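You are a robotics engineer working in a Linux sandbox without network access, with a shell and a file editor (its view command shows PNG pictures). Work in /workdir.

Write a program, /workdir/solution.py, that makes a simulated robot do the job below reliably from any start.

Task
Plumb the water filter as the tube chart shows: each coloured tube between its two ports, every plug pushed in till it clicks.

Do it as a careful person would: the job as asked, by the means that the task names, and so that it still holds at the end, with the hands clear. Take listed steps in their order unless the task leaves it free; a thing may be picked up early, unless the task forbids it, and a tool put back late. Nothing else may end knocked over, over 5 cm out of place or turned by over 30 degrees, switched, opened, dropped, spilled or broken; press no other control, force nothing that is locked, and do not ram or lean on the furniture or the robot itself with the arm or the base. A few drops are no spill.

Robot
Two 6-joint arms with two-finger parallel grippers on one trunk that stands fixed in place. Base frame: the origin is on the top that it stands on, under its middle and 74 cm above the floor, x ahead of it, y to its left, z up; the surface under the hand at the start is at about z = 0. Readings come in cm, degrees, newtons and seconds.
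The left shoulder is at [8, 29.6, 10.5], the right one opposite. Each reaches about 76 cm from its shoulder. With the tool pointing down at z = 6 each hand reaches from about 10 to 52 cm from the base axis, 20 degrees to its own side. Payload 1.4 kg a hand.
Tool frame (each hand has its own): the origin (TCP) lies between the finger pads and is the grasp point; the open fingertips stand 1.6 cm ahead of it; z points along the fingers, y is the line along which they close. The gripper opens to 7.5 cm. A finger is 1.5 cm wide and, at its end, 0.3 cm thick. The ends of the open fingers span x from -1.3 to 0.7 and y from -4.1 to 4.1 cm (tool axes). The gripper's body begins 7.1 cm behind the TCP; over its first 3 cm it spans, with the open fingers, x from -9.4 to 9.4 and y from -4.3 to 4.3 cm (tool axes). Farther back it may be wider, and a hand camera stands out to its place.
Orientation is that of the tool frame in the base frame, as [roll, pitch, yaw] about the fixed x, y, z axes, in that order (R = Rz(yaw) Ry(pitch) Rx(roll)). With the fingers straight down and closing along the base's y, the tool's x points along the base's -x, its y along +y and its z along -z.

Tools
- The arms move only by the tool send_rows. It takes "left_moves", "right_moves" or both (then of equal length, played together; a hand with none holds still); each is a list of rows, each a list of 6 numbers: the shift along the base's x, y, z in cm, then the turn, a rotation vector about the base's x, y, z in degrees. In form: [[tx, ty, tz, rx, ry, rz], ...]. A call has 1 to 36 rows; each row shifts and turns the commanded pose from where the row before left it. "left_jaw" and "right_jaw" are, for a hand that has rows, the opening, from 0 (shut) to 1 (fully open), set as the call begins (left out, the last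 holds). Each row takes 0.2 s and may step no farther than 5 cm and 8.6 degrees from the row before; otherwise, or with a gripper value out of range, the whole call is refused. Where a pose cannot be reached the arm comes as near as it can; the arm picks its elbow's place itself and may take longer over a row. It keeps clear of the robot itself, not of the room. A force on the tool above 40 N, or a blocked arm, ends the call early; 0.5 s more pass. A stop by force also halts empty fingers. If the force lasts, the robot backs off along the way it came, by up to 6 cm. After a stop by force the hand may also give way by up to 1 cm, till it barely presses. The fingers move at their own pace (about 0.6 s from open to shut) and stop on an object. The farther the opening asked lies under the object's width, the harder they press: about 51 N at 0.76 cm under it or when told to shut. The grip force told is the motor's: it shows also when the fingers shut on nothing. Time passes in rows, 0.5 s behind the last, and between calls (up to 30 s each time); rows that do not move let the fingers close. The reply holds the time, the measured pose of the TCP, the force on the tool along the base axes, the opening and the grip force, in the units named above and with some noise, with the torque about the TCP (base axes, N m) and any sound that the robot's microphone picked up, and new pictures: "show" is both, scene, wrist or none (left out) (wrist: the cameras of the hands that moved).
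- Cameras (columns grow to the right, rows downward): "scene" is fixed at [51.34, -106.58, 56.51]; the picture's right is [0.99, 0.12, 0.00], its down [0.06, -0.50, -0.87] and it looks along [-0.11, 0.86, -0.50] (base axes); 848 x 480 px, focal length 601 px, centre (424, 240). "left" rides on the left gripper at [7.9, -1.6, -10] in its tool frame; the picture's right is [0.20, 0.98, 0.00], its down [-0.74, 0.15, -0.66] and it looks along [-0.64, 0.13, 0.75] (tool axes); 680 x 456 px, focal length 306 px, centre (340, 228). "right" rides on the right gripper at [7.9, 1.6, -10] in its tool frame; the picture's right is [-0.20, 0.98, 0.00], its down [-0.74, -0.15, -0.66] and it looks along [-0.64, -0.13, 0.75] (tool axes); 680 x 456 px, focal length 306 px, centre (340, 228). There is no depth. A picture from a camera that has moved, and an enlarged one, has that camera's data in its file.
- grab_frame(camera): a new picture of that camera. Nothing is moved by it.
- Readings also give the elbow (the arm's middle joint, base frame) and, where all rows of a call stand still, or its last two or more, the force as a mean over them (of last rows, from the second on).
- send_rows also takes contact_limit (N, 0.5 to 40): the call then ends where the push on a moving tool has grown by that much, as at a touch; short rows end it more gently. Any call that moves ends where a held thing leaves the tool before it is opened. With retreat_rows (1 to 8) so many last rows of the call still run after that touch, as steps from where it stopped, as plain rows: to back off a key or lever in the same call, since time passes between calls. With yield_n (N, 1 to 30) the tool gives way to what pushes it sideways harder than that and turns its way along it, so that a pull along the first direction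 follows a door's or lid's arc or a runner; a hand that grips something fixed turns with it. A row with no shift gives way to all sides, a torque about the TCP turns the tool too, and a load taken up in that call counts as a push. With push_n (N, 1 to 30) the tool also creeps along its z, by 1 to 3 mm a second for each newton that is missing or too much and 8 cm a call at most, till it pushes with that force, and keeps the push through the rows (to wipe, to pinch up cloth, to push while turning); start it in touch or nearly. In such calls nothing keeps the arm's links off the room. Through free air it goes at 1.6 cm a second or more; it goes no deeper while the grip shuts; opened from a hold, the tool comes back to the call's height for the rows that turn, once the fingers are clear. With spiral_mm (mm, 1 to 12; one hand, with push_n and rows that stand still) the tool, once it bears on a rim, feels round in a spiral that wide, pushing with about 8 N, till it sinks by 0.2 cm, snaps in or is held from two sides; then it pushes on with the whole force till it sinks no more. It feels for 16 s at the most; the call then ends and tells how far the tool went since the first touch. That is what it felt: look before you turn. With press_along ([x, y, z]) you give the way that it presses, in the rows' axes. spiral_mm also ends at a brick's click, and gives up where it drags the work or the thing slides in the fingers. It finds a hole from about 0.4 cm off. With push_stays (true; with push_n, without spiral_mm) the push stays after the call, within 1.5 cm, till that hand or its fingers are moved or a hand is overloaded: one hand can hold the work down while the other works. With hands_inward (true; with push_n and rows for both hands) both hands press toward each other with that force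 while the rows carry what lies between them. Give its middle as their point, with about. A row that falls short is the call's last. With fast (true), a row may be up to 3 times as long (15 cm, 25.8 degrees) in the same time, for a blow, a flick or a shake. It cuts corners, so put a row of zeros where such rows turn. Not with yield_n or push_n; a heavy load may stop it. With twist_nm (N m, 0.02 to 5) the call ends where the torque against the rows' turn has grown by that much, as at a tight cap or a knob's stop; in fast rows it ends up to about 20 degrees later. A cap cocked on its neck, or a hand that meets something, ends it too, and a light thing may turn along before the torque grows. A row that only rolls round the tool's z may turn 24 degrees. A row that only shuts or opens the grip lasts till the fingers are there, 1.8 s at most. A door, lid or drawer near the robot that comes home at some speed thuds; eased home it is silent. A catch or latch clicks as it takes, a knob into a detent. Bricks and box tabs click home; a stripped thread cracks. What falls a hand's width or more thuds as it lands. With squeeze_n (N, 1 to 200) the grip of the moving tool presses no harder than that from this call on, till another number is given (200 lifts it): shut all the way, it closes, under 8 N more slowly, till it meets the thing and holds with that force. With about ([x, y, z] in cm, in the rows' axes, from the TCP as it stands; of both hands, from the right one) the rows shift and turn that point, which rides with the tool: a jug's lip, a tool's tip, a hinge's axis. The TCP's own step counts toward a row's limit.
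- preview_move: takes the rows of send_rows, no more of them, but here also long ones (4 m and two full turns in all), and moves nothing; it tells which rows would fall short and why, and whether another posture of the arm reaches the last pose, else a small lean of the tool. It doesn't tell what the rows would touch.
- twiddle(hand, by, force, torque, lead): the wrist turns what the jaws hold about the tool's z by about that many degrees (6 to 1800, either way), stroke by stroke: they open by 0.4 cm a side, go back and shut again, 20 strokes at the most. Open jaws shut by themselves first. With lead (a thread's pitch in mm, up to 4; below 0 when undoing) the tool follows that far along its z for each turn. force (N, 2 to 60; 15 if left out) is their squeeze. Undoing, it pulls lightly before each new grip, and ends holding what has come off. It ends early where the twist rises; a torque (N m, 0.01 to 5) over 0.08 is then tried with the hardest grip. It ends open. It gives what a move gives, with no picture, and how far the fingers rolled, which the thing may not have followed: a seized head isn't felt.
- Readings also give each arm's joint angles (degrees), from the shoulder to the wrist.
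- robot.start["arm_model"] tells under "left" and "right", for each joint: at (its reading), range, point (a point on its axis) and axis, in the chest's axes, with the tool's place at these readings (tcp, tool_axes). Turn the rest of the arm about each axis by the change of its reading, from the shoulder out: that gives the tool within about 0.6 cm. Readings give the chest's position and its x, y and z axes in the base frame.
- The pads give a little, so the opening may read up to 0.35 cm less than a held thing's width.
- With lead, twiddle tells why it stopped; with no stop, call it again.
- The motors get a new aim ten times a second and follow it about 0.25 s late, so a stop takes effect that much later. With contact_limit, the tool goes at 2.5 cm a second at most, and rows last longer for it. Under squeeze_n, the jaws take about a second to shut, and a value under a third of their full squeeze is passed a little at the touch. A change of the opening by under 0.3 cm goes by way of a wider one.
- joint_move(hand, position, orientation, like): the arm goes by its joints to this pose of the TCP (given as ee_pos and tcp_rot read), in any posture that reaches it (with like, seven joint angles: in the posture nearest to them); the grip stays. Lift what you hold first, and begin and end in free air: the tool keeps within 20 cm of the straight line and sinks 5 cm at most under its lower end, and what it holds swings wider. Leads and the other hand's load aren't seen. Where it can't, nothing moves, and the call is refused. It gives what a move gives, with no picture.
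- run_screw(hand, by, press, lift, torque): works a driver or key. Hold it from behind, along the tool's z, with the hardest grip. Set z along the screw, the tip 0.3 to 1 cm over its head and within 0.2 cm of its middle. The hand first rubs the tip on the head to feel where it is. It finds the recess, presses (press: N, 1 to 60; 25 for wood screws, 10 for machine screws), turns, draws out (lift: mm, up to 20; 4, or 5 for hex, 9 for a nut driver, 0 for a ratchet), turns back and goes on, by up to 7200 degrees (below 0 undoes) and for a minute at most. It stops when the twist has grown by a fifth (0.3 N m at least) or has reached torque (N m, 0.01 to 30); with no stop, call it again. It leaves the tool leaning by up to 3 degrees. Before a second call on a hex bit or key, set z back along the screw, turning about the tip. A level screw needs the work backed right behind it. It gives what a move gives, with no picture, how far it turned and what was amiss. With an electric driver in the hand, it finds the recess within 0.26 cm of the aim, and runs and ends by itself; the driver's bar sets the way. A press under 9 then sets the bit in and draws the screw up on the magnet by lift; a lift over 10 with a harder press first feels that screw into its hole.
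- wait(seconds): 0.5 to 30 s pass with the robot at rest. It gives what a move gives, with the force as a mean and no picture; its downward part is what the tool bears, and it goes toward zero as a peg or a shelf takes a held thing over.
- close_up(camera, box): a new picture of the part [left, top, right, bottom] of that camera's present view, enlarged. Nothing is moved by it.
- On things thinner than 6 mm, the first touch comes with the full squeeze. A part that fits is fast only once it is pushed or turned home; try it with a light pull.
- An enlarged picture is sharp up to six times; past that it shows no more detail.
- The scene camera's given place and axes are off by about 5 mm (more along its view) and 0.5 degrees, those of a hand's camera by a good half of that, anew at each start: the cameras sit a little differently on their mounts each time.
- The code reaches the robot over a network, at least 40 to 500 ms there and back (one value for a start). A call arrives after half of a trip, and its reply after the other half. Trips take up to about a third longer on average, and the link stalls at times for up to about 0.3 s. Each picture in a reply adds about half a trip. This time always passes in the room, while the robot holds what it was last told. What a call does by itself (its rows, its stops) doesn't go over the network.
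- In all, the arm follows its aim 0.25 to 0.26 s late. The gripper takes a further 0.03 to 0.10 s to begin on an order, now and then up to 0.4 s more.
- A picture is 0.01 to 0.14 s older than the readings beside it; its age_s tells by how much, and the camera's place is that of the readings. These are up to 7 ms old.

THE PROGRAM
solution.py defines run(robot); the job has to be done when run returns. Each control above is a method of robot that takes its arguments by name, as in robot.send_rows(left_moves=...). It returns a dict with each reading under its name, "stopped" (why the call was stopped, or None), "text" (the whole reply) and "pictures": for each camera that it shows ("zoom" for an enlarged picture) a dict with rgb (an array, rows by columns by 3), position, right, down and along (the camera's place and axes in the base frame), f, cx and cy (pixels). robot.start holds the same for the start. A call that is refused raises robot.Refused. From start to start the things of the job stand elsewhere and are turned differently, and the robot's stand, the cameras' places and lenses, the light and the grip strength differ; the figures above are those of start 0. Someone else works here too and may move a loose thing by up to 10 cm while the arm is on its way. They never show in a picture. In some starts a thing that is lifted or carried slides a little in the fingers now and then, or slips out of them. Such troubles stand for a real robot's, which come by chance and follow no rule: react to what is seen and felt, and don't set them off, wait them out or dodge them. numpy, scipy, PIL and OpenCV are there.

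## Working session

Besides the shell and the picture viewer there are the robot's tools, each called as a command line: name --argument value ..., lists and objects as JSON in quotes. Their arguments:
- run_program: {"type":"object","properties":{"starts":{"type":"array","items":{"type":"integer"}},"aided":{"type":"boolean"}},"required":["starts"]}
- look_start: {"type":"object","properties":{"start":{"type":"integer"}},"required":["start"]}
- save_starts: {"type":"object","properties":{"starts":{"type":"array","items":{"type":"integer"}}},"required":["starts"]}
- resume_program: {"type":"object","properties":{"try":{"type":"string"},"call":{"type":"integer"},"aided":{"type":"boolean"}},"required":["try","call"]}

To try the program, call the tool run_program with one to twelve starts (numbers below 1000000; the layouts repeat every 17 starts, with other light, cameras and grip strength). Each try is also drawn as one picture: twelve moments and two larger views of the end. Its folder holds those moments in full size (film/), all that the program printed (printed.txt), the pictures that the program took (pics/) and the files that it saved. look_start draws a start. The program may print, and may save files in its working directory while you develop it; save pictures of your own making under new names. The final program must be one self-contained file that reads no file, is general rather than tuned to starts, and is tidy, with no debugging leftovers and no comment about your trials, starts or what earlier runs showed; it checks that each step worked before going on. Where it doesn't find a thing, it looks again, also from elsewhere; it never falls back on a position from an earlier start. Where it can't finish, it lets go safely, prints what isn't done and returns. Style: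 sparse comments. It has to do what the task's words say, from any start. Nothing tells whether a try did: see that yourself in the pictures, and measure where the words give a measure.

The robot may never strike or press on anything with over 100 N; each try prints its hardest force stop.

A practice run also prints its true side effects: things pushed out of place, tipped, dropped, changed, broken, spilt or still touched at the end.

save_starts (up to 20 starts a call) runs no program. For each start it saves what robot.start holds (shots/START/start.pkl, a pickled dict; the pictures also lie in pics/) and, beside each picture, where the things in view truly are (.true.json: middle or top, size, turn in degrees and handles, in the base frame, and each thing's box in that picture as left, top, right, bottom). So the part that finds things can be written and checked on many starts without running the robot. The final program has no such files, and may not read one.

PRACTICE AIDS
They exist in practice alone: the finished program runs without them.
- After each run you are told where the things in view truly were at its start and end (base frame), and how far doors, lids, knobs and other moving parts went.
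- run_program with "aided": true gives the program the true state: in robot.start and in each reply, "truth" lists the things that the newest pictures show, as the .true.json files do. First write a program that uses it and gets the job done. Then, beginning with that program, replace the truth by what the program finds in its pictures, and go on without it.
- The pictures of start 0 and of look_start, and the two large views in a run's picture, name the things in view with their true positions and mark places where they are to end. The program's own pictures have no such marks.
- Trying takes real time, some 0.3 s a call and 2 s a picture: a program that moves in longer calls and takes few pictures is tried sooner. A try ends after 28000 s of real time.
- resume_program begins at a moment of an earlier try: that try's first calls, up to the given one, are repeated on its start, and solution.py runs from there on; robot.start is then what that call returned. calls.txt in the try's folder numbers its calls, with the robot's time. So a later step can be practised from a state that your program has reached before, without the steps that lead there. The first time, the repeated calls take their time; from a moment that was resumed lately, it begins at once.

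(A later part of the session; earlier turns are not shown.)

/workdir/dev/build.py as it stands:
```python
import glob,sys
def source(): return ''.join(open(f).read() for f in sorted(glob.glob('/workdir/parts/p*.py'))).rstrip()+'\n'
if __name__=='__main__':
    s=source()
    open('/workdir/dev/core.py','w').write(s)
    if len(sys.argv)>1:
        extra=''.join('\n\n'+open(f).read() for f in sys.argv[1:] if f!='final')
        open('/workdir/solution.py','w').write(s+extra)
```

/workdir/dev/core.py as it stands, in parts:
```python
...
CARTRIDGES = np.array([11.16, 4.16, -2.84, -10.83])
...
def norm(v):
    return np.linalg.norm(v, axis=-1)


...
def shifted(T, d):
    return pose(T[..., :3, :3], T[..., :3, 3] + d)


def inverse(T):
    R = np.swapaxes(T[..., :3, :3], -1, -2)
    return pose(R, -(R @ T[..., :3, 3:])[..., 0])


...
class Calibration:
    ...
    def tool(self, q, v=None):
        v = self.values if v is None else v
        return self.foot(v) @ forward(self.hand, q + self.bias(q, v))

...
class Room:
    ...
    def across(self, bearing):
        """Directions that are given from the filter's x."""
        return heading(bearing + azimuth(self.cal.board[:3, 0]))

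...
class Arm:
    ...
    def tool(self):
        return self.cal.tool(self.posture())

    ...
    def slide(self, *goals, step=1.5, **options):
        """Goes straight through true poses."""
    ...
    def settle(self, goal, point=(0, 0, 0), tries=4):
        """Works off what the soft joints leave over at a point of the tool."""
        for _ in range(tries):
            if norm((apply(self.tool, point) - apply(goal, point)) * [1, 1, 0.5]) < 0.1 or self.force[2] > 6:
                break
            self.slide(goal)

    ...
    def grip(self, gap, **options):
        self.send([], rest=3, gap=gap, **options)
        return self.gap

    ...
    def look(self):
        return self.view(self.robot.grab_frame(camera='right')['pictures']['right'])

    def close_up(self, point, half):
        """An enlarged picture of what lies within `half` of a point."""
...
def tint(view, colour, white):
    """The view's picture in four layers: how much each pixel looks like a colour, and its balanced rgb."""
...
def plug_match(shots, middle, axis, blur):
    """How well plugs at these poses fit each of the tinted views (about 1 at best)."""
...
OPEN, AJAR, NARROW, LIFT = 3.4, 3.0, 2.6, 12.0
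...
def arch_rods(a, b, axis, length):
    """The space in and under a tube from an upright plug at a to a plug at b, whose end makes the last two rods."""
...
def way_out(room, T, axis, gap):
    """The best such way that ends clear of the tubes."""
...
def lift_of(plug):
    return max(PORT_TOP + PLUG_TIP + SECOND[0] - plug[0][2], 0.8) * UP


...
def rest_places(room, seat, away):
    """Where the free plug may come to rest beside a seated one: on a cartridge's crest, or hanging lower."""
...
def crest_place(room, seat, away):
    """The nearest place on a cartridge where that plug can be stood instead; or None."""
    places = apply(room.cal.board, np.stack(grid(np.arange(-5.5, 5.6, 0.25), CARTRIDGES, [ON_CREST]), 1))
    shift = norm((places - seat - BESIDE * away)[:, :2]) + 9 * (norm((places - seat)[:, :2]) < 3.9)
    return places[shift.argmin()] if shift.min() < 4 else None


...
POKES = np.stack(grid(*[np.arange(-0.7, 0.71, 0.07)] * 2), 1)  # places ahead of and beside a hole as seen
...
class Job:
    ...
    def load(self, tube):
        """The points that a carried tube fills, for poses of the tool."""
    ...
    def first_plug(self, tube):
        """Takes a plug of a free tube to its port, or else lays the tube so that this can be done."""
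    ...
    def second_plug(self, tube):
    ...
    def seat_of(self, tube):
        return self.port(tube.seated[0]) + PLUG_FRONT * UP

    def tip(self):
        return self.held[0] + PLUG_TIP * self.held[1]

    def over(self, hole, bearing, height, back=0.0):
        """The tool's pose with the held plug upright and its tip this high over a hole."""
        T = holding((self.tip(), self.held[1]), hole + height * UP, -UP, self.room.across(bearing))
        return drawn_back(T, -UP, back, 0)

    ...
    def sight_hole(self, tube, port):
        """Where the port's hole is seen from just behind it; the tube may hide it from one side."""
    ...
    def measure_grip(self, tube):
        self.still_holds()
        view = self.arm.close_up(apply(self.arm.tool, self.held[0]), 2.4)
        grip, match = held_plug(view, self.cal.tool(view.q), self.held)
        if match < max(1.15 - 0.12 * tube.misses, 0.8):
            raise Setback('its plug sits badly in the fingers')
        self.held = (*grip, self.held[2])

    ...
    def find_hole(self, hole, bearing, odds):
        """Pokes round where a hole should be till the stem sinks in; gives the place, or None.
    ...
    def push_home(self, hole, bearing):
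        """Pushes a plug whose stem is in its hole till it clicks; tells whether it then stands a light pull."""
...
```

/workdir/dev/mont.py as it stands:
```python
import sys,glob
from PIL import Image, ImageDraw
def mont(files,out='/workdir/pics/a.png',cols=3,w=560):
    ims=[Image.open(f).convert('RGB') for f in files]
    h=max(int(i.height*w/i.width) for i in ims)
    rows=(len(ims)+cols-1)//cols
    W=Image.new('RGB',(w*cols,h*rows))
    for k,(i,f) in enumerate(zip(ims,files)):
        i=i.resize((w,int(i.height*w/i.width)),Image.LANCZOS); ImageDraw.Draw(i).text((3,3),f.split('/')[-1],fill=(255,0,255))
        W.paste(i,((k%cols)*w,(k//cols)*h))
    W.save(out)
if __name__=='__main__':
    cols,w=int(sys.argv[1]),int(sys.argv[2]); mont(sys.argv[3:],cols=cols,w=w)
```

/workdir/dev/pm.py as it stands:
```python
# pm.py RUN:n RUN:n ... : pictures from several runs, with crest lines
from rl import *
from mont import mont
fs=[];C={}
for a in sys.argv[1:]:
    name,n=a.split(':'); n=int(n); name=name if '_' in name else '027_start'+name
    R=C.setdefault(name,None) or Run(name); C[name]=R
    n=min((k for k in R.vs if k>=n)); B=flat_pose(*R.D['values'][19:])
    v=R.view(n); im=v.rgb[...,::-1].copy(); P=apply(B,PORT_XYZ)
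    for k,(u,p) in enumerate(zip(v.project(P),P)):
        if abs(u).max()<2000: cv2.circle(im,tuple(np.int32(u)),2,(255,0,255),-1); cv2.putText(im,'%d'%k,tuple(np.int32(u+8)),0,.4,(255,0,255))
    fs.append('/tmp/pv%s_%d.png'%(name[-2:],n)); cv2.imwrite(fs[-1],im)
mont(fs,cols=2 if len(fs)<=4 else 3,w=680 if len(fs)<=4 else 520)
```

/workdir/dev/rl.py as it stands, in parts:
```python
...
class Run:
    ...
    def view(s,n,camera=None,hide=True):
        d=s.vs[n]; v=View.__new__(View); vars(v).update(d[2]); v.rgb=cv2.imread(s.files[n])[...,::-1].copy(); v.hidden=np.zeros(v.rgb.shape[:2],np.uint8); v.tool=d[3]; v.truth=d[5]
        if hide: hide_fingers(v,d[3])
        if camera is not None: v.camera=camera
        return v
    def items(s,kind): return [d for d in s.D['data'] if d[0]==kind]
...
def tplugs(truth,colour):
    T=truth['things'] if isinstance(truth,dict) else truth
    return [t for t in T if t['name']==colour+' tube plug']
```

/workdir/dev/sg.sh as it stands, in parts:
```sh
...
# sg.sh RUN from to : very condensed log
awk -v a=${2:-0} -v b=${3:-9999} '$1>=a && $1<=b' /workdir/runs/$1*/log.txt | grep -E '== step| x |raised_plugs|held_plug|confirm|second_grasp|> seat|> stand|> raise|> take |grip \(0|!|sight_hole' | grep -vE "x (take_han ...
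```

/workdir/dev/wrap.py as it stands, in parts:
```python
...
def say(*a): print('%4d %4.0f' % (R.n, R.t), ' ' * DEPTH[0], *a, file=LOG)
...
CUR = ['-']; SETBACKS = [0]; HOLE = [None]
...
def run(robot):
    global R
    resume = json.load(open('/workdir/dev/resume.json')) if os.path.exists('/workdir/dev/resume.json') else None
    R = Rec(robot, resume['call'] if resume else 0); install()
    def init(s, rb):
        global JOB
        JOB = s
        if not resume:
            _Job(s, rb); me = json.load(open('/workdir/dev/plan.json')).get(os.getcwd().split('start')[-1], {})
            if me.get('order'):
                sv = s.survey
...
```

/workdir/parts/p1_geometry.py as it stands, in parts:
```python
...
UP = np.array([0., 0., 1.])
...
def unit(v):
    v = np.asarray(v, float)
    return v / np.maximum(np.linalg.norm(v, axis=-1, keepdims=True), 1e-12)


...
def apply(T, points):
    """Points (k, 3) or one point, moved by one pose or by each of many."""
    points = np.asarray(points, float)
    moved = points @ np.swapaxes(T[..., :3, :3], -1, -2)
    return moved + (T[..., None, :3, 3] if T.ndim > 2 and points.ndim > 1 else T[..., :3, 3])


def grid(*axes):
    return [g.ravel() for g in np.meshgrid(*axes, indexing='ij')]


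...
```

```bash
cd /workdir/dev; export OMP_NUM_THREADS=1 OPENBLAS_NUM_THREADS=1; cat near.py; grep -E '^ *(49[6-9]|50[0-7]) ' ../runs/027_start34/log.txt | cut -c1-200; python3 pm.py 34:501 34:503 34:505 34:507
```

```text
# near.py RUN call : which spheres are nearest to firm things after that call
from rl import *
def world(R,n):
    ns=sorted(int(f.split('_')[-1][:-4]) for f in glob.glob(R.dir+'/state_*.pkl')); S=R.state(max(k for k in ns if k<=n))
    cal=Calibration.__new__(Calibration); vars(cal).update(S['cal']); room=Room(cal,PARKED); vars(room).update(S['room']); return cal,room,S
if __name__=='__main__':
  R=Run(sys.argv[1])
  for n in map(int,sys.argv[2:]):
    cal,room,S=world(R,n); k,r=[(k,r) for m,k,r in R.D['rows'] if m==n][0]
    q=joints('right',reading_pose(r,'right')); T=cal.tool(q); c,rad,mg=body_spheres('right',q,T,r['right_grip_width'])
    d=room.firm_distance(c)-rad; print(n,'tcp',T[:3,3],'board',apply(inverse(cal.board),T[:3,3]),'z',T[:3,2]@cal.board[:3,:3],'q',q); print(r['text'][:700]); print(np.array(k['right_moves']))
    for i in np.argsort(d)[:4]: print('  ',apply(inverse(T),c[i]),rad[i],'d %.2f'%d[i],'at board',apply(inverse(cal.board),c[i]))
 496 1117    < depth  = 1.32 f -0.09 s 0.17 F [-0.45, 2.4, -4.53] T [0.04, 0.1, -0.02] w 1.28 
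 497 1119   < push_home  = True  
 498 1120   < grip (3.00) = 2.99  
 499 1122  == step red [np.int64(11)] cpu 290 real 2450
 499 1122  > find_raised (red [[ 24.05 -14.2    8.5 ]
 500 1124   < travel ([ 80.44  20.69 103.7   71.29 136.6  -68.4 ]) = None err [ 0.03  0.07  0.19  0.09 -0.29  0.6 ] 
 501 1124   < follow_filter  = False [ 28.19 -24.67  43.84] 
 502 1128   < travel ([ 84.19 -11.7  121.86  70.73 108.58 -35.6 ]) = None err [ 0.11  0.99 -0.92 -0.26  0.53 -0.14] 
 503 1128   < follow_filter  = False [ 28.19 -24.67  43.84] 
 503 1128   < raised_plugs  = (([ 24.46 -14.08   8.76] [ 0.06  0.09 -0.99] 0.56)) [25.7, -14.5, 8.2] y-36 t9 [27.8, -11.3, 6.9] y-37 t0 [3.5s]
 504 1137   < travel ([  44.23    0.8    86.08   77.51   85.63 -104.17]) = None err [-0.28 -1.03  1.48 -0.47 -0.37 -0.15] [0.6s]
 505 1137   < follow_filter  = False [ 28.19 -24.67  43.84] 
 505 1137   < raised_plugs  = (([ 24.49 -14.14   8.64] [ 0.06  0.09 -0.99] 0.56)) [26.0, -14.7, 8.2] y-34 t15 [27.8, -11.3, 6.9] y-37 t0 [5.2s]
 505 1137  < find_raised  = (([ 24.49 -14.14   8.64] [ 0.06  0.09 -0.99] 0.56))  [10.2s]
 505 1137  second_grasp (1.66 -40.00 250.00 230.00)
 505 1137  > take_hanging (red ([ 24.49 -14.14   8.64] [ 0.06  0.09 -0.99] 0.56) -40.00 250.00)
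 506 1148   < travel ([ 90.78 -12.05 136.54  58.99 133.18 -72.67] 3.00) = None err [ 0.06  1.45 -0.65  0.04 -0.05  0.63] 
 507 1148   confirm ([ 24.48 -14.14   8.63] [ 0.06  0.09 -0.99] [0.03]) from ([ 24.49 -14.14   8.64] [ 0.06  0.09 -0.99]) [26.7, -16.2, 5.2] y-34 t11 [27.8, -11.3, 6.9] y-37 t1
 507 1148  x take_hanging its plug is not where it was
 507 1148  > let_go (red)
```

View /workdir/pics/a.png

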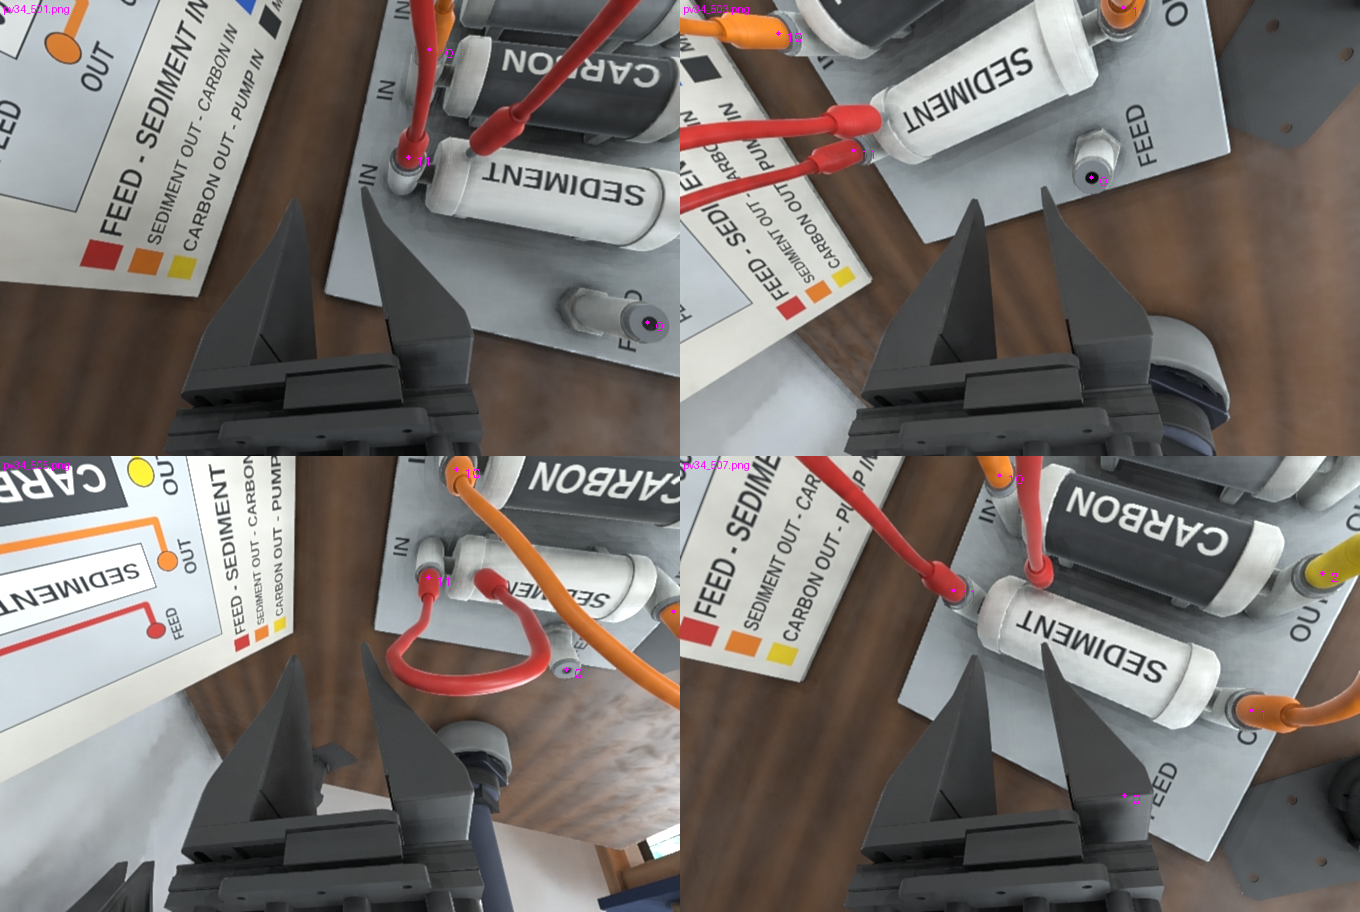

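```bash
cd /workdir/dev; export OMP_NUM_THREADS=1 OPENBLAS_NUM_THREADS=1; ctx(){ grep -B$3 -A${4:-0} -m${5:-1} -E "$2" ../runs/027_start$1/log.txt | sed -E 's/np.int64//g; s/np.float64//g; s/\[ +/[/g; s/ +/ /g; s/ = None//' | cut -c1-230; echo ----; }; ctx 38 'x take the hand was stopped|x lift|x lay_down' 7 0 2; ctx 36 'x take the fingers missed' 8; ctx 41 'x travel no free way' 5 3 2; ctx 48 'x travel no free way' 5 2; ctx 48 'x take.* its plug is not where' 4 0 2
```

```text
 111 291 > take (orange ([40.73 -63.69 0.75] [1. 0.04 0. ] 1.01) -41.00 0.00 0.00 (([39.3 -55.23 0.75] [0.95 0.32 0. ] 1.00)))
 112 296 < travel ([-54.95 26.24 93.24 27.62 53.03 -48.55] 3.40) err [0.43 -0.68 0.24 -0.18 0.71 -0.17] 
 113 296 confirm ([40.74 -63.59 0.75] [1. 0.06 0. ] [0.78]) from ([40.73 -63.69 0.75] [1. 0.04 0. ]) [40.9, -64.3, 0.8] y97 t90 [39.6, -55.9, 0.8] y-79 t90
 115 300 < settle err [0.06 -0.02 0.09] rot [0.35 -0.26 0.02] 
 116 301 < grip (0.00) = 1.31 
 116 301 > lift (orange)
 117 303 ! stopped in row 8 (right hand): the held thing left the tool; the commanded pose is now the measured one [] F [1.9, -1.5, -0.1] at [39.65, -64.67, 11.37]
 117 303 x lift the hand was stopped
--
 345 761 > take (black ([30.86 -60.2 0.75] [0.99 0.12 0. ] 0.68) -41.00 0.00 0.00 (([29.35 -52.45 0.75] [0.95 0.31 0. ] 0.67)))
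 346 768 < travel ([-65.81 14.05 108.19 37.9 46.51 -67.44] 3.40) err [0.17 -0.14 -1.12 1.82 0.33 -0.11] 
 347 768 confirm ([30.86 -60.03 0.75] [0.99 0.14 0. ] [0.37]) from ([30.86 -60.2 0.75] [0.99 0.12 0. ]) 
 349 771 < settle err [0.01 -0.08 0.1 ] rot [-0.08 -0.05 0.04] 
 350 772 < grip (0.00) = 1.31 
 350 772 > lift (black)
 351 774 ! stopped in row 8 (right hand): the held thing left the tool; the commanded pose is now the measured one [] F [-1.1, 1.4, -0.5] at [29.42, -61.07, 11.96]
 351 774 x lift the hand was stopped
----
 355 804 < find_free = (([37.36 0.98 0.75] [0.06 -1. 0. ] 0.95) ([32.11 0.74 0.75] [0.06 -1. 0. ] 0.94)) [4.6s]
 355 804 < first_ports = {1:(1.79 5 310.00) -1:(1.72 6 300.00)} [1.7s]
 355 804 < pick_options = [(0.48, -1, 105, 0, 0), (0.18, 1, 105, 0, 10), (0.07, -1, 95, 0, -30), (-0.02, 1, 95, 7, 20), (-0.28, 1, -75, 0, 40)] [0.8s]
 355 804 > take (blue ([32.11 0.74 0.75] [0.06 -1. 0. ] 0.94) -75.00 0.00 40.00 (([37.36 0.98 0.75] [0.06 -1. 0. ] 0.95)))
 356 813 < travel ([49.81 30.22 77.25 74.27 106.61 94.86] 4.04) err [-0.59 -0.3 0.48 -0.83 -1.14 -0.41] 
 357 813 confirm ([32.19 0.27 0.75] [0.05 -1. 0. ] [1.02]) from ([32.11 0.74 0.75] [0.06 -1. 0. ]) [32.6, -0.7, 0.8] y178 t90 [37.8, -0.4, 0.8] y6 t90
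 359 817 < settle err [-0.02 -0.04 0.1 ] rot [-0.29 -0.13 0.23] 
 360 818 < grip (0.00) = 2.53 
 360 818 x take the fingers missed its plug
----
 449 1032 < travel ([-44.76 -10.7 133.97 47.05 41.07 -72.62] 3.40) err [0.41 -0.99 -0.08 -0.09 0.04 1.05] 
 450 1032 confirm ([31.15 -40.19 0.75] [0.85 0.53 0. ] [0.77]) from ([31.2 -39.99 0.75] [0.84 0.54 0. ]) [26.4, -34.6, 0.8] y-41 t90 [29.8, -39.6, 0.8] y117 t90
 452 1036 < settle err [-0.04 -0.06 -0. ] rot [0.08 0.09 0.4 ] 
 453 1037 < grip (0.00) = 1.30 
 453 1037 > lift (red)
 454 1040 x travel no free way
 454 1040 > let_go (red)
 454 1040 > lift (red)
 455 1064 > lay_down (red [29.62 -40.41 1.71])
--
 463 1086 < travel ([-43.38 -20.04 141.91 35.56 45.86 -54.63] 3.40) err [-0.41 -0.15 -0.03 -0.11 0.45 0.69] 
 464 1086 confirm ([30.79 -39.93 0.75] [0.92 0.38 0. ] [0.77]) from ([30.87 -40.03 0.75] [0.94 0.35 0. ]) [27.1, -34.1, 0.8] y-58 t90 [29.5, -39.5, 0.8] y100 t90
 467 1091 < settle err [0.04 -0.01 -0.04] rot [-0.06 -0.03 0.27] 
 468 1093 < grip (0.00) = 1.31 
 468 1093 > lift (red)
 469 1095 x travel no free way
 469 1095 > let_go (red)
 469 1095 > lift (red)
 470 1120 > lay_down (red [29.74 -40.36 1.71])
----
 280 723 < travel ([72.39 16.12 105. 35.86 136.64 64.35] 3.40) err [-0.21 -0.48 -0.21 0.59 -0.39 -0.54] 
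 281 723 confirm ([27.67 4.1 0.75] [1. 0. 0.] [0.53]) from ([27.65 4.3 0.75] [1. 0.02 0. ]) [28.9, -2.8, 0.8] y-114 t90 [29.6, 4.1, 0.8] y-96 t90
 283 727 < settle err [0.01 0.02 0.11] rot [0.23 -0.19 -0.23] 
 284 728 < grip (0.00) = 1.30 
 284 728 > lift (green)
 285 731 x travel no free way
 285 731 > let_go (green)
 285 731 > lift (green)
----
 153 423 < pick_options = [(0.86, -1, 75, 0, 0), (0.83, 1, 65, 0, 0), (0.78, 1, -75, 0, 0), (0.76, 1, -70, 0, 0), (0.71, -1, -50, 0, 0)] [0.5s]
 153 423 > take (orange ([34.5 -67.03 0.75] [-0.55 -0.83 0. ] 0.95) -41.00 0.00 0.00 (([28.32 -61.37 0.75] [-0.76 -0.65 0. ] 0.95)))
 154 431 < travel ([-38.83 39.57 69.91 62.15 140.73 83.31] 3.40) err [-0.45 -1.58 1.6 -0.84 -0.85 -0.85] 
 155 431 confirm ([34.51 -67.07 0.75] [-0.58 -0.81 0. ] [0.27]) from ([34.5 -67.03 0.75] [-0.55 -0.83 0. ]) [29.0, -61.9, 0.8] y-42 t90 [35.1, -67.5, 0.8] y139 t90
 155 431 x take its plug is not where it was
--
 424 1074 second_grasp (1.18 -45.00 70.00 320.00)
 424 1074 > take_hanging (black ([35.45 -37.49 8.5 ] [0.06 -0.19 -0.98] 0.41) -45.00 70.00)
 425 1089 < travel ([-52.55 -10.15 134.3 43.3 50.78 90.53] 3.00) err [0.14 0.45 0.5 -0.32 0.32 -0.57] [1.8s]
 426 1089 confirm ([35.79 -37.52 8.52] [0.06 -0.19 -0.98] [0.15]) from ([35.45 -37.49 8.5 ] [0.06 -0.19 -0.98]) 
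 426 1089 x take_hanging its plug is not where it was
----
```

```bash
cd /workdir/dev; export OMP_NUM_THREADS=1 OPENBLAS_NUM_THREADS=1; sed -n 40,60p ../parts/p1_geometry.py; cat > k6.py <<'E'
# free plug at hover
from rl import *
import re
def lean(seat,m): return unit(-UP-0.2*unit((m-seat)*[1,1,0]))
def hanging_plug(shots, held, away):
    ahead, aside, drop = grid(np.arange(-2.4, 2.5, 0.15), np.arange(3.5, 4.9, 0.15), [1.2, 1.7, 2.2])
    middles = held + aside[:, None] * away + ahead[:, None] * np.cross(away, UP) - drop[:, None] * UP
    match = plug_match(shots, middles, lean(held, middles), 0.2)[0]
    k=(match-0.02*ahead**2).argmax(); far=abs(ahead-ahead[k])>0.8
    return ahead[k],aside[k],drop[k],match[k],match[far].max()
E=[]
for name in sys.argv[1:]:
    R=Run(name); log=open(R.dir+'/log.txt').read()
    firsts=[int(m) for m in re.findall(r'(\d+) +\d+ +> seat \(\w+ \d+ [\d.]+ \(3.50',log)]
    for d in R.items('held_plug'):
        if not any(0<d[1]-f<=2 for f in firsts): continue
        v=R.view(d[1]-1); col=d[3]; side=d[4][1][2]; mid=d[5][0][0]; M=apply(v.tool,mid); away=unit(side*v.tool[:3,1]*[1,1,0])
        r=hanging_plug([(v,tint(v,col,R.white))],M,away); tp=tplugs(d[6],col); s=''
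        if len(tp)==2:
            c=np.array(sorted((k['centre'] for k in tp),key=lambda c:-c[2])); w=c[1]-c[0]; s='true %.2f %.2f %.2f'%(w@np.cross(away,UP),w@away,-w[2]); E.append(r[0]-w@np.cross(away,UP))
        print(name[-2:],d[1],'%-6s'%col,int(side),'%.2f %.2f %.1f m %.2f (%.2f)'%r,s, '<<<' if s and abs(E[-1])>0.35 else '')
print(np.mean(E),np.std(E))
E
python3 k6.py 027_start{34,35,36,38,40,41,42,43,48,50} | column -c 200
```

```text
CARTRIDGE_HEIGHT, CARTRIDGE_RADIUS, CARTRIDGE_HALF, PORT_RADIUS = 3.3, 2.5, 6.5, 1.05

# A plug is given by the middle of its body and its axis toward the stem
PLUG_RADIUS, PLUG_FRONT, PLUG_TIP, PLUG_REAR = 0.75, 1.15, 2.65, -1.95
TUBE_RADIUS, U_WIDTH = 0.32, 5.2
BESIDE, ON_CREST, LOW, HANGING = 4.3, 8.5, 7.5, 5.0  # where the free plug of a half plugged tube rests: aside, and heights

# The chart, in its own frame: origin under the middle of its lower edge
CHART_HALF, CHART_HEIGHT, CHART_LEAN = 21.2, 30.2, 29.0


def unit(v):
    v = np.asarray(v, float)
    return v / np.maximum(np.linalg.norm(v, axis=-1, keepdims=True), 1e-12)


def norm(v):
    return np.linalg.norm(v, axis=-1)


def heading(degrees):bash: column: command not found
Exception ignored on flushing sys.stdout:
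BrokenPipeError: [Errno 32] Broken pipe
```

```bash
cd /workdir/dev; export OMP_NUM_THREADS=1 OPENBLAS_NUM_THREADS=1; python3 k6.py 027_start{34,35,36,38,40,41,42,43,48,50} | sed 's/0\././g' | paste - - 
```

```text
34 42 blue   1 -.45 4.25 2.2 m .60 (.11) true -.28 4.03 .90 	34 126 black  -1 -.15 3.80 1.7 m .39 (.32) true -.27 3.97 2.20 
34 143 black  -1 .75 3.50 2.2 m .34 (.33) true .85 3.67 2.20 	34 251 green  1 -.60 4.70 2.2 m .43 (.07) true -.56 4.58 2.60 
34 347 yellow 1 -.30 4.25 2.2 m .54 (.08) true -.30 4.31 2.40 	34 411 orange 1 -.15 4.40 2.2 m .49 (.10) true -.34 4.24 2.30 
34 489 red    1 -.45 3.95 2.2 m .48 (.07) true -.39 3.93 1.90 	35 42 red    -1 .15 4.40 2.2 m .52 (.42) true .22 4.17 1.90 
35 143 orange 1 -.30 4.40 2.2 m .53 (.09) true -.33 4.20 2.20 	35 214 yellow 1 -.00 4.25 2.2 m .57 (.09) true -.11 4.13 2.20 
35 282 green  -1 -.15 4.25 2.2 m .54 (.35) true .27 4.17 2.30 <<<	35 403 black  -1 -.00 4.25 2.2 m .58 (.28)  
35 561 blue   -1 -.00 4.70 2.2 m .70 (.41) true -.12 4.19 1.10 	36 41 red    -1 -.00 4.25 2.2 m .33 (.22) true .13 4.21 2.00 
36 117 orange 1 -.15 4.10 2.2 m .57 (.10) true -.17 4.00 2.10 	36 177 yellow 1 -.15 4.25 2.2 m .54 (.10) true -.19 4.20 2.20 
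36 238 green  -1 -.30 4.25 2.2 m .53 (.20) true -.02 4.18 2.20 	36 312 black  -1 -.00 4.40 2.2 m .56 (.27)  
36 387 blue   1 -.30 4.40 2.2 m .52 (.11) true -.05 4.06 .90 	38 42 red    -1 -.00 4.10 1.7 m .39 (.25) true .07 4.20 1.80 
38 131 orange 1 -.00 4.25 1.7 m .59 (.12) true -.22 4.21 2.20 	38 201 yellow 1 -.45 4.40 2.2 m .64 (.09) true -.42 4.22 2.30 
38 260 green  1 -1.20 3.80 2.2 m .57 (.12) true -1.06 3.85 2.40 	38 363 black  1 -.75 3.80 2.2 m .53 (.24)  
38 434 blue   1 -.45 4.25 1.7 m .53 (.10) true -.32 3.99 1.00 	40 56 black  -1 .30 3.65 1.7 m .49 (.36)  
40 173 blue   1 -.45 4.25 2.2 m .57 (.11) true -.38 4.06 1.00 	40 295 green  1 -1.20 4.25 2.2 m .58 (.12) true -1.24 4.16 2.20 
40 458 yellow 1 -.00 4.25 2.2 m .58 (.11) true -.17 4.30 2.30 	40 520 orange 1 -.45 4.10 2.2 m .60 (.11) true -.47 4.09 2.30 
40 634 red    -1 .30 3.95 1.7 m .58 (.21) true .18 3.93 1.70 	41 59 black  -1 .45 3.95 2.2 m .54 (.28)  
41 231 green  -1 -.00 4.25 2.2 m .69 (.27) true -.05 4.18 2.20 	41 304 yellow 1 -.30 4.25 1.7 m .63 (.10) true -.46 4.25 2.40 
41 365 orange 1 .15 4.40 2.2 m .53 (.09) true -.25 4.38 2.40 <<<	41 493 red    1 -.30 4.25 2.2 m .59 (.11) true -.36 3.98 1.80 
42 40 red    -1 .60 4.40 2.2 m .39 (.21) true .56 4.21 1.90 	42 109 orange 1 -1.20 3.95 2.2 m .54 (.11) true -1.00 3.88 2.20 
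42 164 yellow 1 -.60 4.85 1.2 m .31 (.24) true -.10 2.10 1.80 <<<	42 235 green  -1 .30 4.25 2.2 m .65 (.20) true .29 4.30 2.30 
42 320 black  -1 -.30 4.55 2.2 m .61 (.26)  	43 42 blue   1 -.60 4.40 2.2 m .57 (.10) true -.40 4.09 1.00 
43 117 black  -1 .15 4.55 2.2 m .50 (.31)  	43 241 green  1 -.15 4.55 2.2 m .41 (.08) true -.24 4.54 2.70 
43 311 yellow 1 -.75 4.25 2.2 m .55 (.09) true -.74 4.15 2.30 	43 382 orange 1 -.60 4.25 2.2 m .50 (.09) true -.66 4.22 2.40 
43 430 red    1 -.30 4.10 2.2 m .40 (.11) true -.39 4.01 1.80 	48 55 red    -1 -.60 4.10 2.2 m .28 (.32) true -.26 4.09 1.90 
48 75 red    -1 .60 4.40 2.2 m .52 (.20) true .65 4.10 1.90 	48 169 orange 1 -.30 4.55 2.2 m .62 (.09) true -.28 4.30 2.30 
48 232 yellow 1 -.60 4.25 2.2 m .69 (.10) true -.54 4.17 2.20 	48 304 green  -1 .60 4.10 2.2 m .64 (.19) true .62 4.20 2.40 
48 408 black  -1 -.15 4.40 2.2 m .62 (.29)  	48 488 blue   -1 .30 4.55 2.2 m .77 (.32) true .28 4.13 1.00 
50 42 red    -1 .15 4.40 2.2 m .46 (.20) true .10 4.20 1.90 	50 116 orange 1 -.15 3.95 2.2 m .53 (.11) true .12 4.00 2.20 
50 170 yellow -1 .30 4.40 2.2 m .58 (.20) true .36 4.24 2.40 	50 187 yellow 1 -.15 4.25 2.2 m .67 (.13) true -.31 4.05 2.10 
50 370 green  -1 1.20 4.10 1.7 m .59 (.20) true 1.02 4.27 2.40 	50 564 black  1 -.45 4.25 2.2 m .47 (.28) true -.49 4.29 2.40 
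50 581 black  1 -.60 3.95 2.2 m .50 (.26) true -.65 3.91 2.30 	50 700 blue   1 -.30 4.40 2.2 m .64 (.12) true -.26 4.06 1.00 
-.019424182025120126 .16050344991750526	
```

```bash
cd /workdir/dev
python3 - <<'E'
s=open('wrap.py').read()
s=s.replace("resume = json.load(open('/workdir/dev/resume.json')) if os.path.exists('/workdir/dev/resume.json') else None","resume = json.load(open('/workdir/dev/resume.json')).get(os.getcwd().split('start')[-1].split('_')[0]) if os.path.exists('/workdir/dev/resume.json') else None")
open('wrap.py','w').write(s)
E
grep -E '== step green|== step yellow' ../runs/027_start36/log.txt ../runs/027_start35/log.txt | cut -c1-90
cat > x_land.py <<'E'
arm=job.arm; tube=[t for t in job.tubes if t.colour=='green'][0]; CUR[0]='green'
def show(tag,n=1):
    for k in range(n):
        arm.look(); T=R.truth; T=T['things'] if isinstance(T,dict) else T
        p=[t for t in T if t['name']=='green tube plug']
        if len(p)==2:
            c=np.array(sorted((k['centre'] for k in p),key=lambda c:norm((np.array(c)-arm.tool[:3,3])[:2]))); w=c[1]-c[0]; y=arm.tool[:3,1]
            say('@@',tag,'t %.2f'%R.t,'fwd %.1f side %.1f dz %.1f'%(w@np.cross(UP,y),w@y,w[2]),c[1],[k['tilt'] for k in p])
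def seat(tube,port,bearing,hover):
    room=job.room
    show('arrived',6)
    hole=job.sight_hole(tube,port); job.measure_grip(tube)
    arm.slide(job.over(hole,bearing,3.5)); show('forward',10)
    away=job.held[2]*room.across(bearing); B=job.cal.board
    nat=hole+3.9*away; x,y,_=apply(inverse(B),nat); crest=CARTRIDGES[abs(CARTRIDGES-y).argmin()]
    for extra in (0.0,0.5,-0.5):
        shift=(apply(B,[np.clip(x,-4.7,4.7),crest+extra*np.sign(crest-y),0])-nat)*[1,1,0]; say('@@ shift',shift,'extra',extra,'crest at',apply(B,[x,crest,0]))
        arm.slide(job.over(hole+shift,bearing,3.5),step=0.5,rest=12); arm.settle(job.over(hole+shift,bearing,3.5),job.tip(),2); show('above')
        arm.slide(job.over(hole+shift,bearing,0.6),step=0.7); show('landed')
        arm.slide(job.over(hole,bearing,0.7),step=0.5); show('moved'); arm.robot.wait(seconds=6); show('later')
        if extra>=0: arm.slide(job.over(hole,bearing,3.5)); show('raised')
    odds = (1 + ((POKES[:, 0] + 0.05) / 0.22) ** 2 + ((POKES[:, 1]-0.1) / 0.18) ** 2) ** -1.7
    found=job.find_hole(hole,bearing,odds); show('in')
    if found is not None: job.push_home(found,bearing); show('home')
    arm.grip(AJAR); arm.slide(*way_out(room,arm.tool,-UP,arm.gap)); show('out'); arm.robot.wait(seconds=30); show('30s')
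job.seat=seat
job.first_plug(tube)
E
cat > x_stand.py <<'E'
arm=job.arm; tube=[t for t in job.tubes if len(t.seated)==1][0]; CUR[0]=tube.colour
def show(tag,zoom=False):
    arm.look(); T=R.truth; T=T['things'] if isinstance(T,dict) else T
    p=[t for t in T if t['name']==tube.colour+' tube plug']
    if len(p)==2:
        p.sort(key=lambda k:abs(k['centre'][2]-6.9)+k['tilt']); seat=job.seat_of(tube); w=np.array(p[1]['centre'])-p[0]['centre']+seat-0.35*UP; B=inverse(job.cal.board)
        say('@@',tag,'true',apply(B,w),'tilt',p[1]['tilt'],'yaw',p[1]['yaw'],'| model',None if job.held is None else (apply(B,apply(arm.tool,job.held[0]+0.35*job.held[1])),B[:3,:3]@arm.tool[:3,:3]@job.held[1]),'tool y',B[:3,:3]@arm.tool[:3,1])
    if zoom: arm.close_up(apply(arm.tool,job.held[0]),3)
def stand(tube):
    self=job; seat, away = self.seat_of(tube), self.room.across(tube.away)
    crest, low = crest_place(self.room, seat, away), rest_places(self.room, seat, away)[-1]
    tube.rests = np.array([low if crest is None else crest, low])
    place = crest - 0.2 * UP; say('@@ place',apply(inverse(job.cal.board),place))
    T = shifted(self.taken, place - apply(self.taken, self.held[0]))
    plug = place, T[:3, :3] @ self.held[1]
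    show('gripped',True)
    arm.slide(shifted(arm.tool, lift_of([apply(arm.tool, self.held[0])]))); show('lifted',True)
    arm.slide(shifted(T, lift_of(plug))); show('over',True)
    arm.slide(T); arm.settle(T, self.tip(), 2); show('down')
    arm.grip(AJAR); show('open'); self.held = None
    self.room.tubes[tube.colour] = arch_rods(seat, *plug, tube.length)
    arm.slide(*way_out(self.room, arm.tool, plug[1], arm.gap)); show('out')
job.stand=stand
job.second_plug(tube)
E
python3 build.py wrap.py
```

```text
../runs/027_start36/log.txt: 150  360  == step yellow [] cpu 165 real 1099
../runs/027_start36/log.txt: 164  395  == step yellow [] cpu 175 real 1167
../runs/027_start36/log.txt: 189  446  == step yellow [np.int64(2)] cpu 181 real 1251
../runs/027_start36/log.txt: 213  492  == step green [] cpu 186 real 1335
../runs/027_start36/log.txt: 227  544  == step green [] cpu 201 real 1415
../runs/027_start36/log.txt: 248  588  == step green [np.int64(8)] cpu 206 real 1493
../runs/027_start36/log.txt: 263  616  == step green [np.int64(8)] cpu 209 real 1539
../runs/027_start35/log.txt: 187  512  == step yellow [] cpu 151 real 1269
../runs/027_start35/log.txt: 201  552  == step yellow [] cpu 157 real 1317
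../runs/027_start35/log.txt: 233  626  == step yellow [np.int64(2)] cpu 161 real 1447
../runs/027_start35/log.txt: 257  680  == step green [] cpu 165 real 1535
../runs/027_start35/log.txt: 271  734  == step green [] cpu 176 real 1608
../runs/027_start35/log.txt: 301  806  == step green [np.int64(8)] cpu 179 real 1751
../runs/027_start35/log.txt: 316  849  == step green [np.int64(8)] cpu 186 real 1818
```

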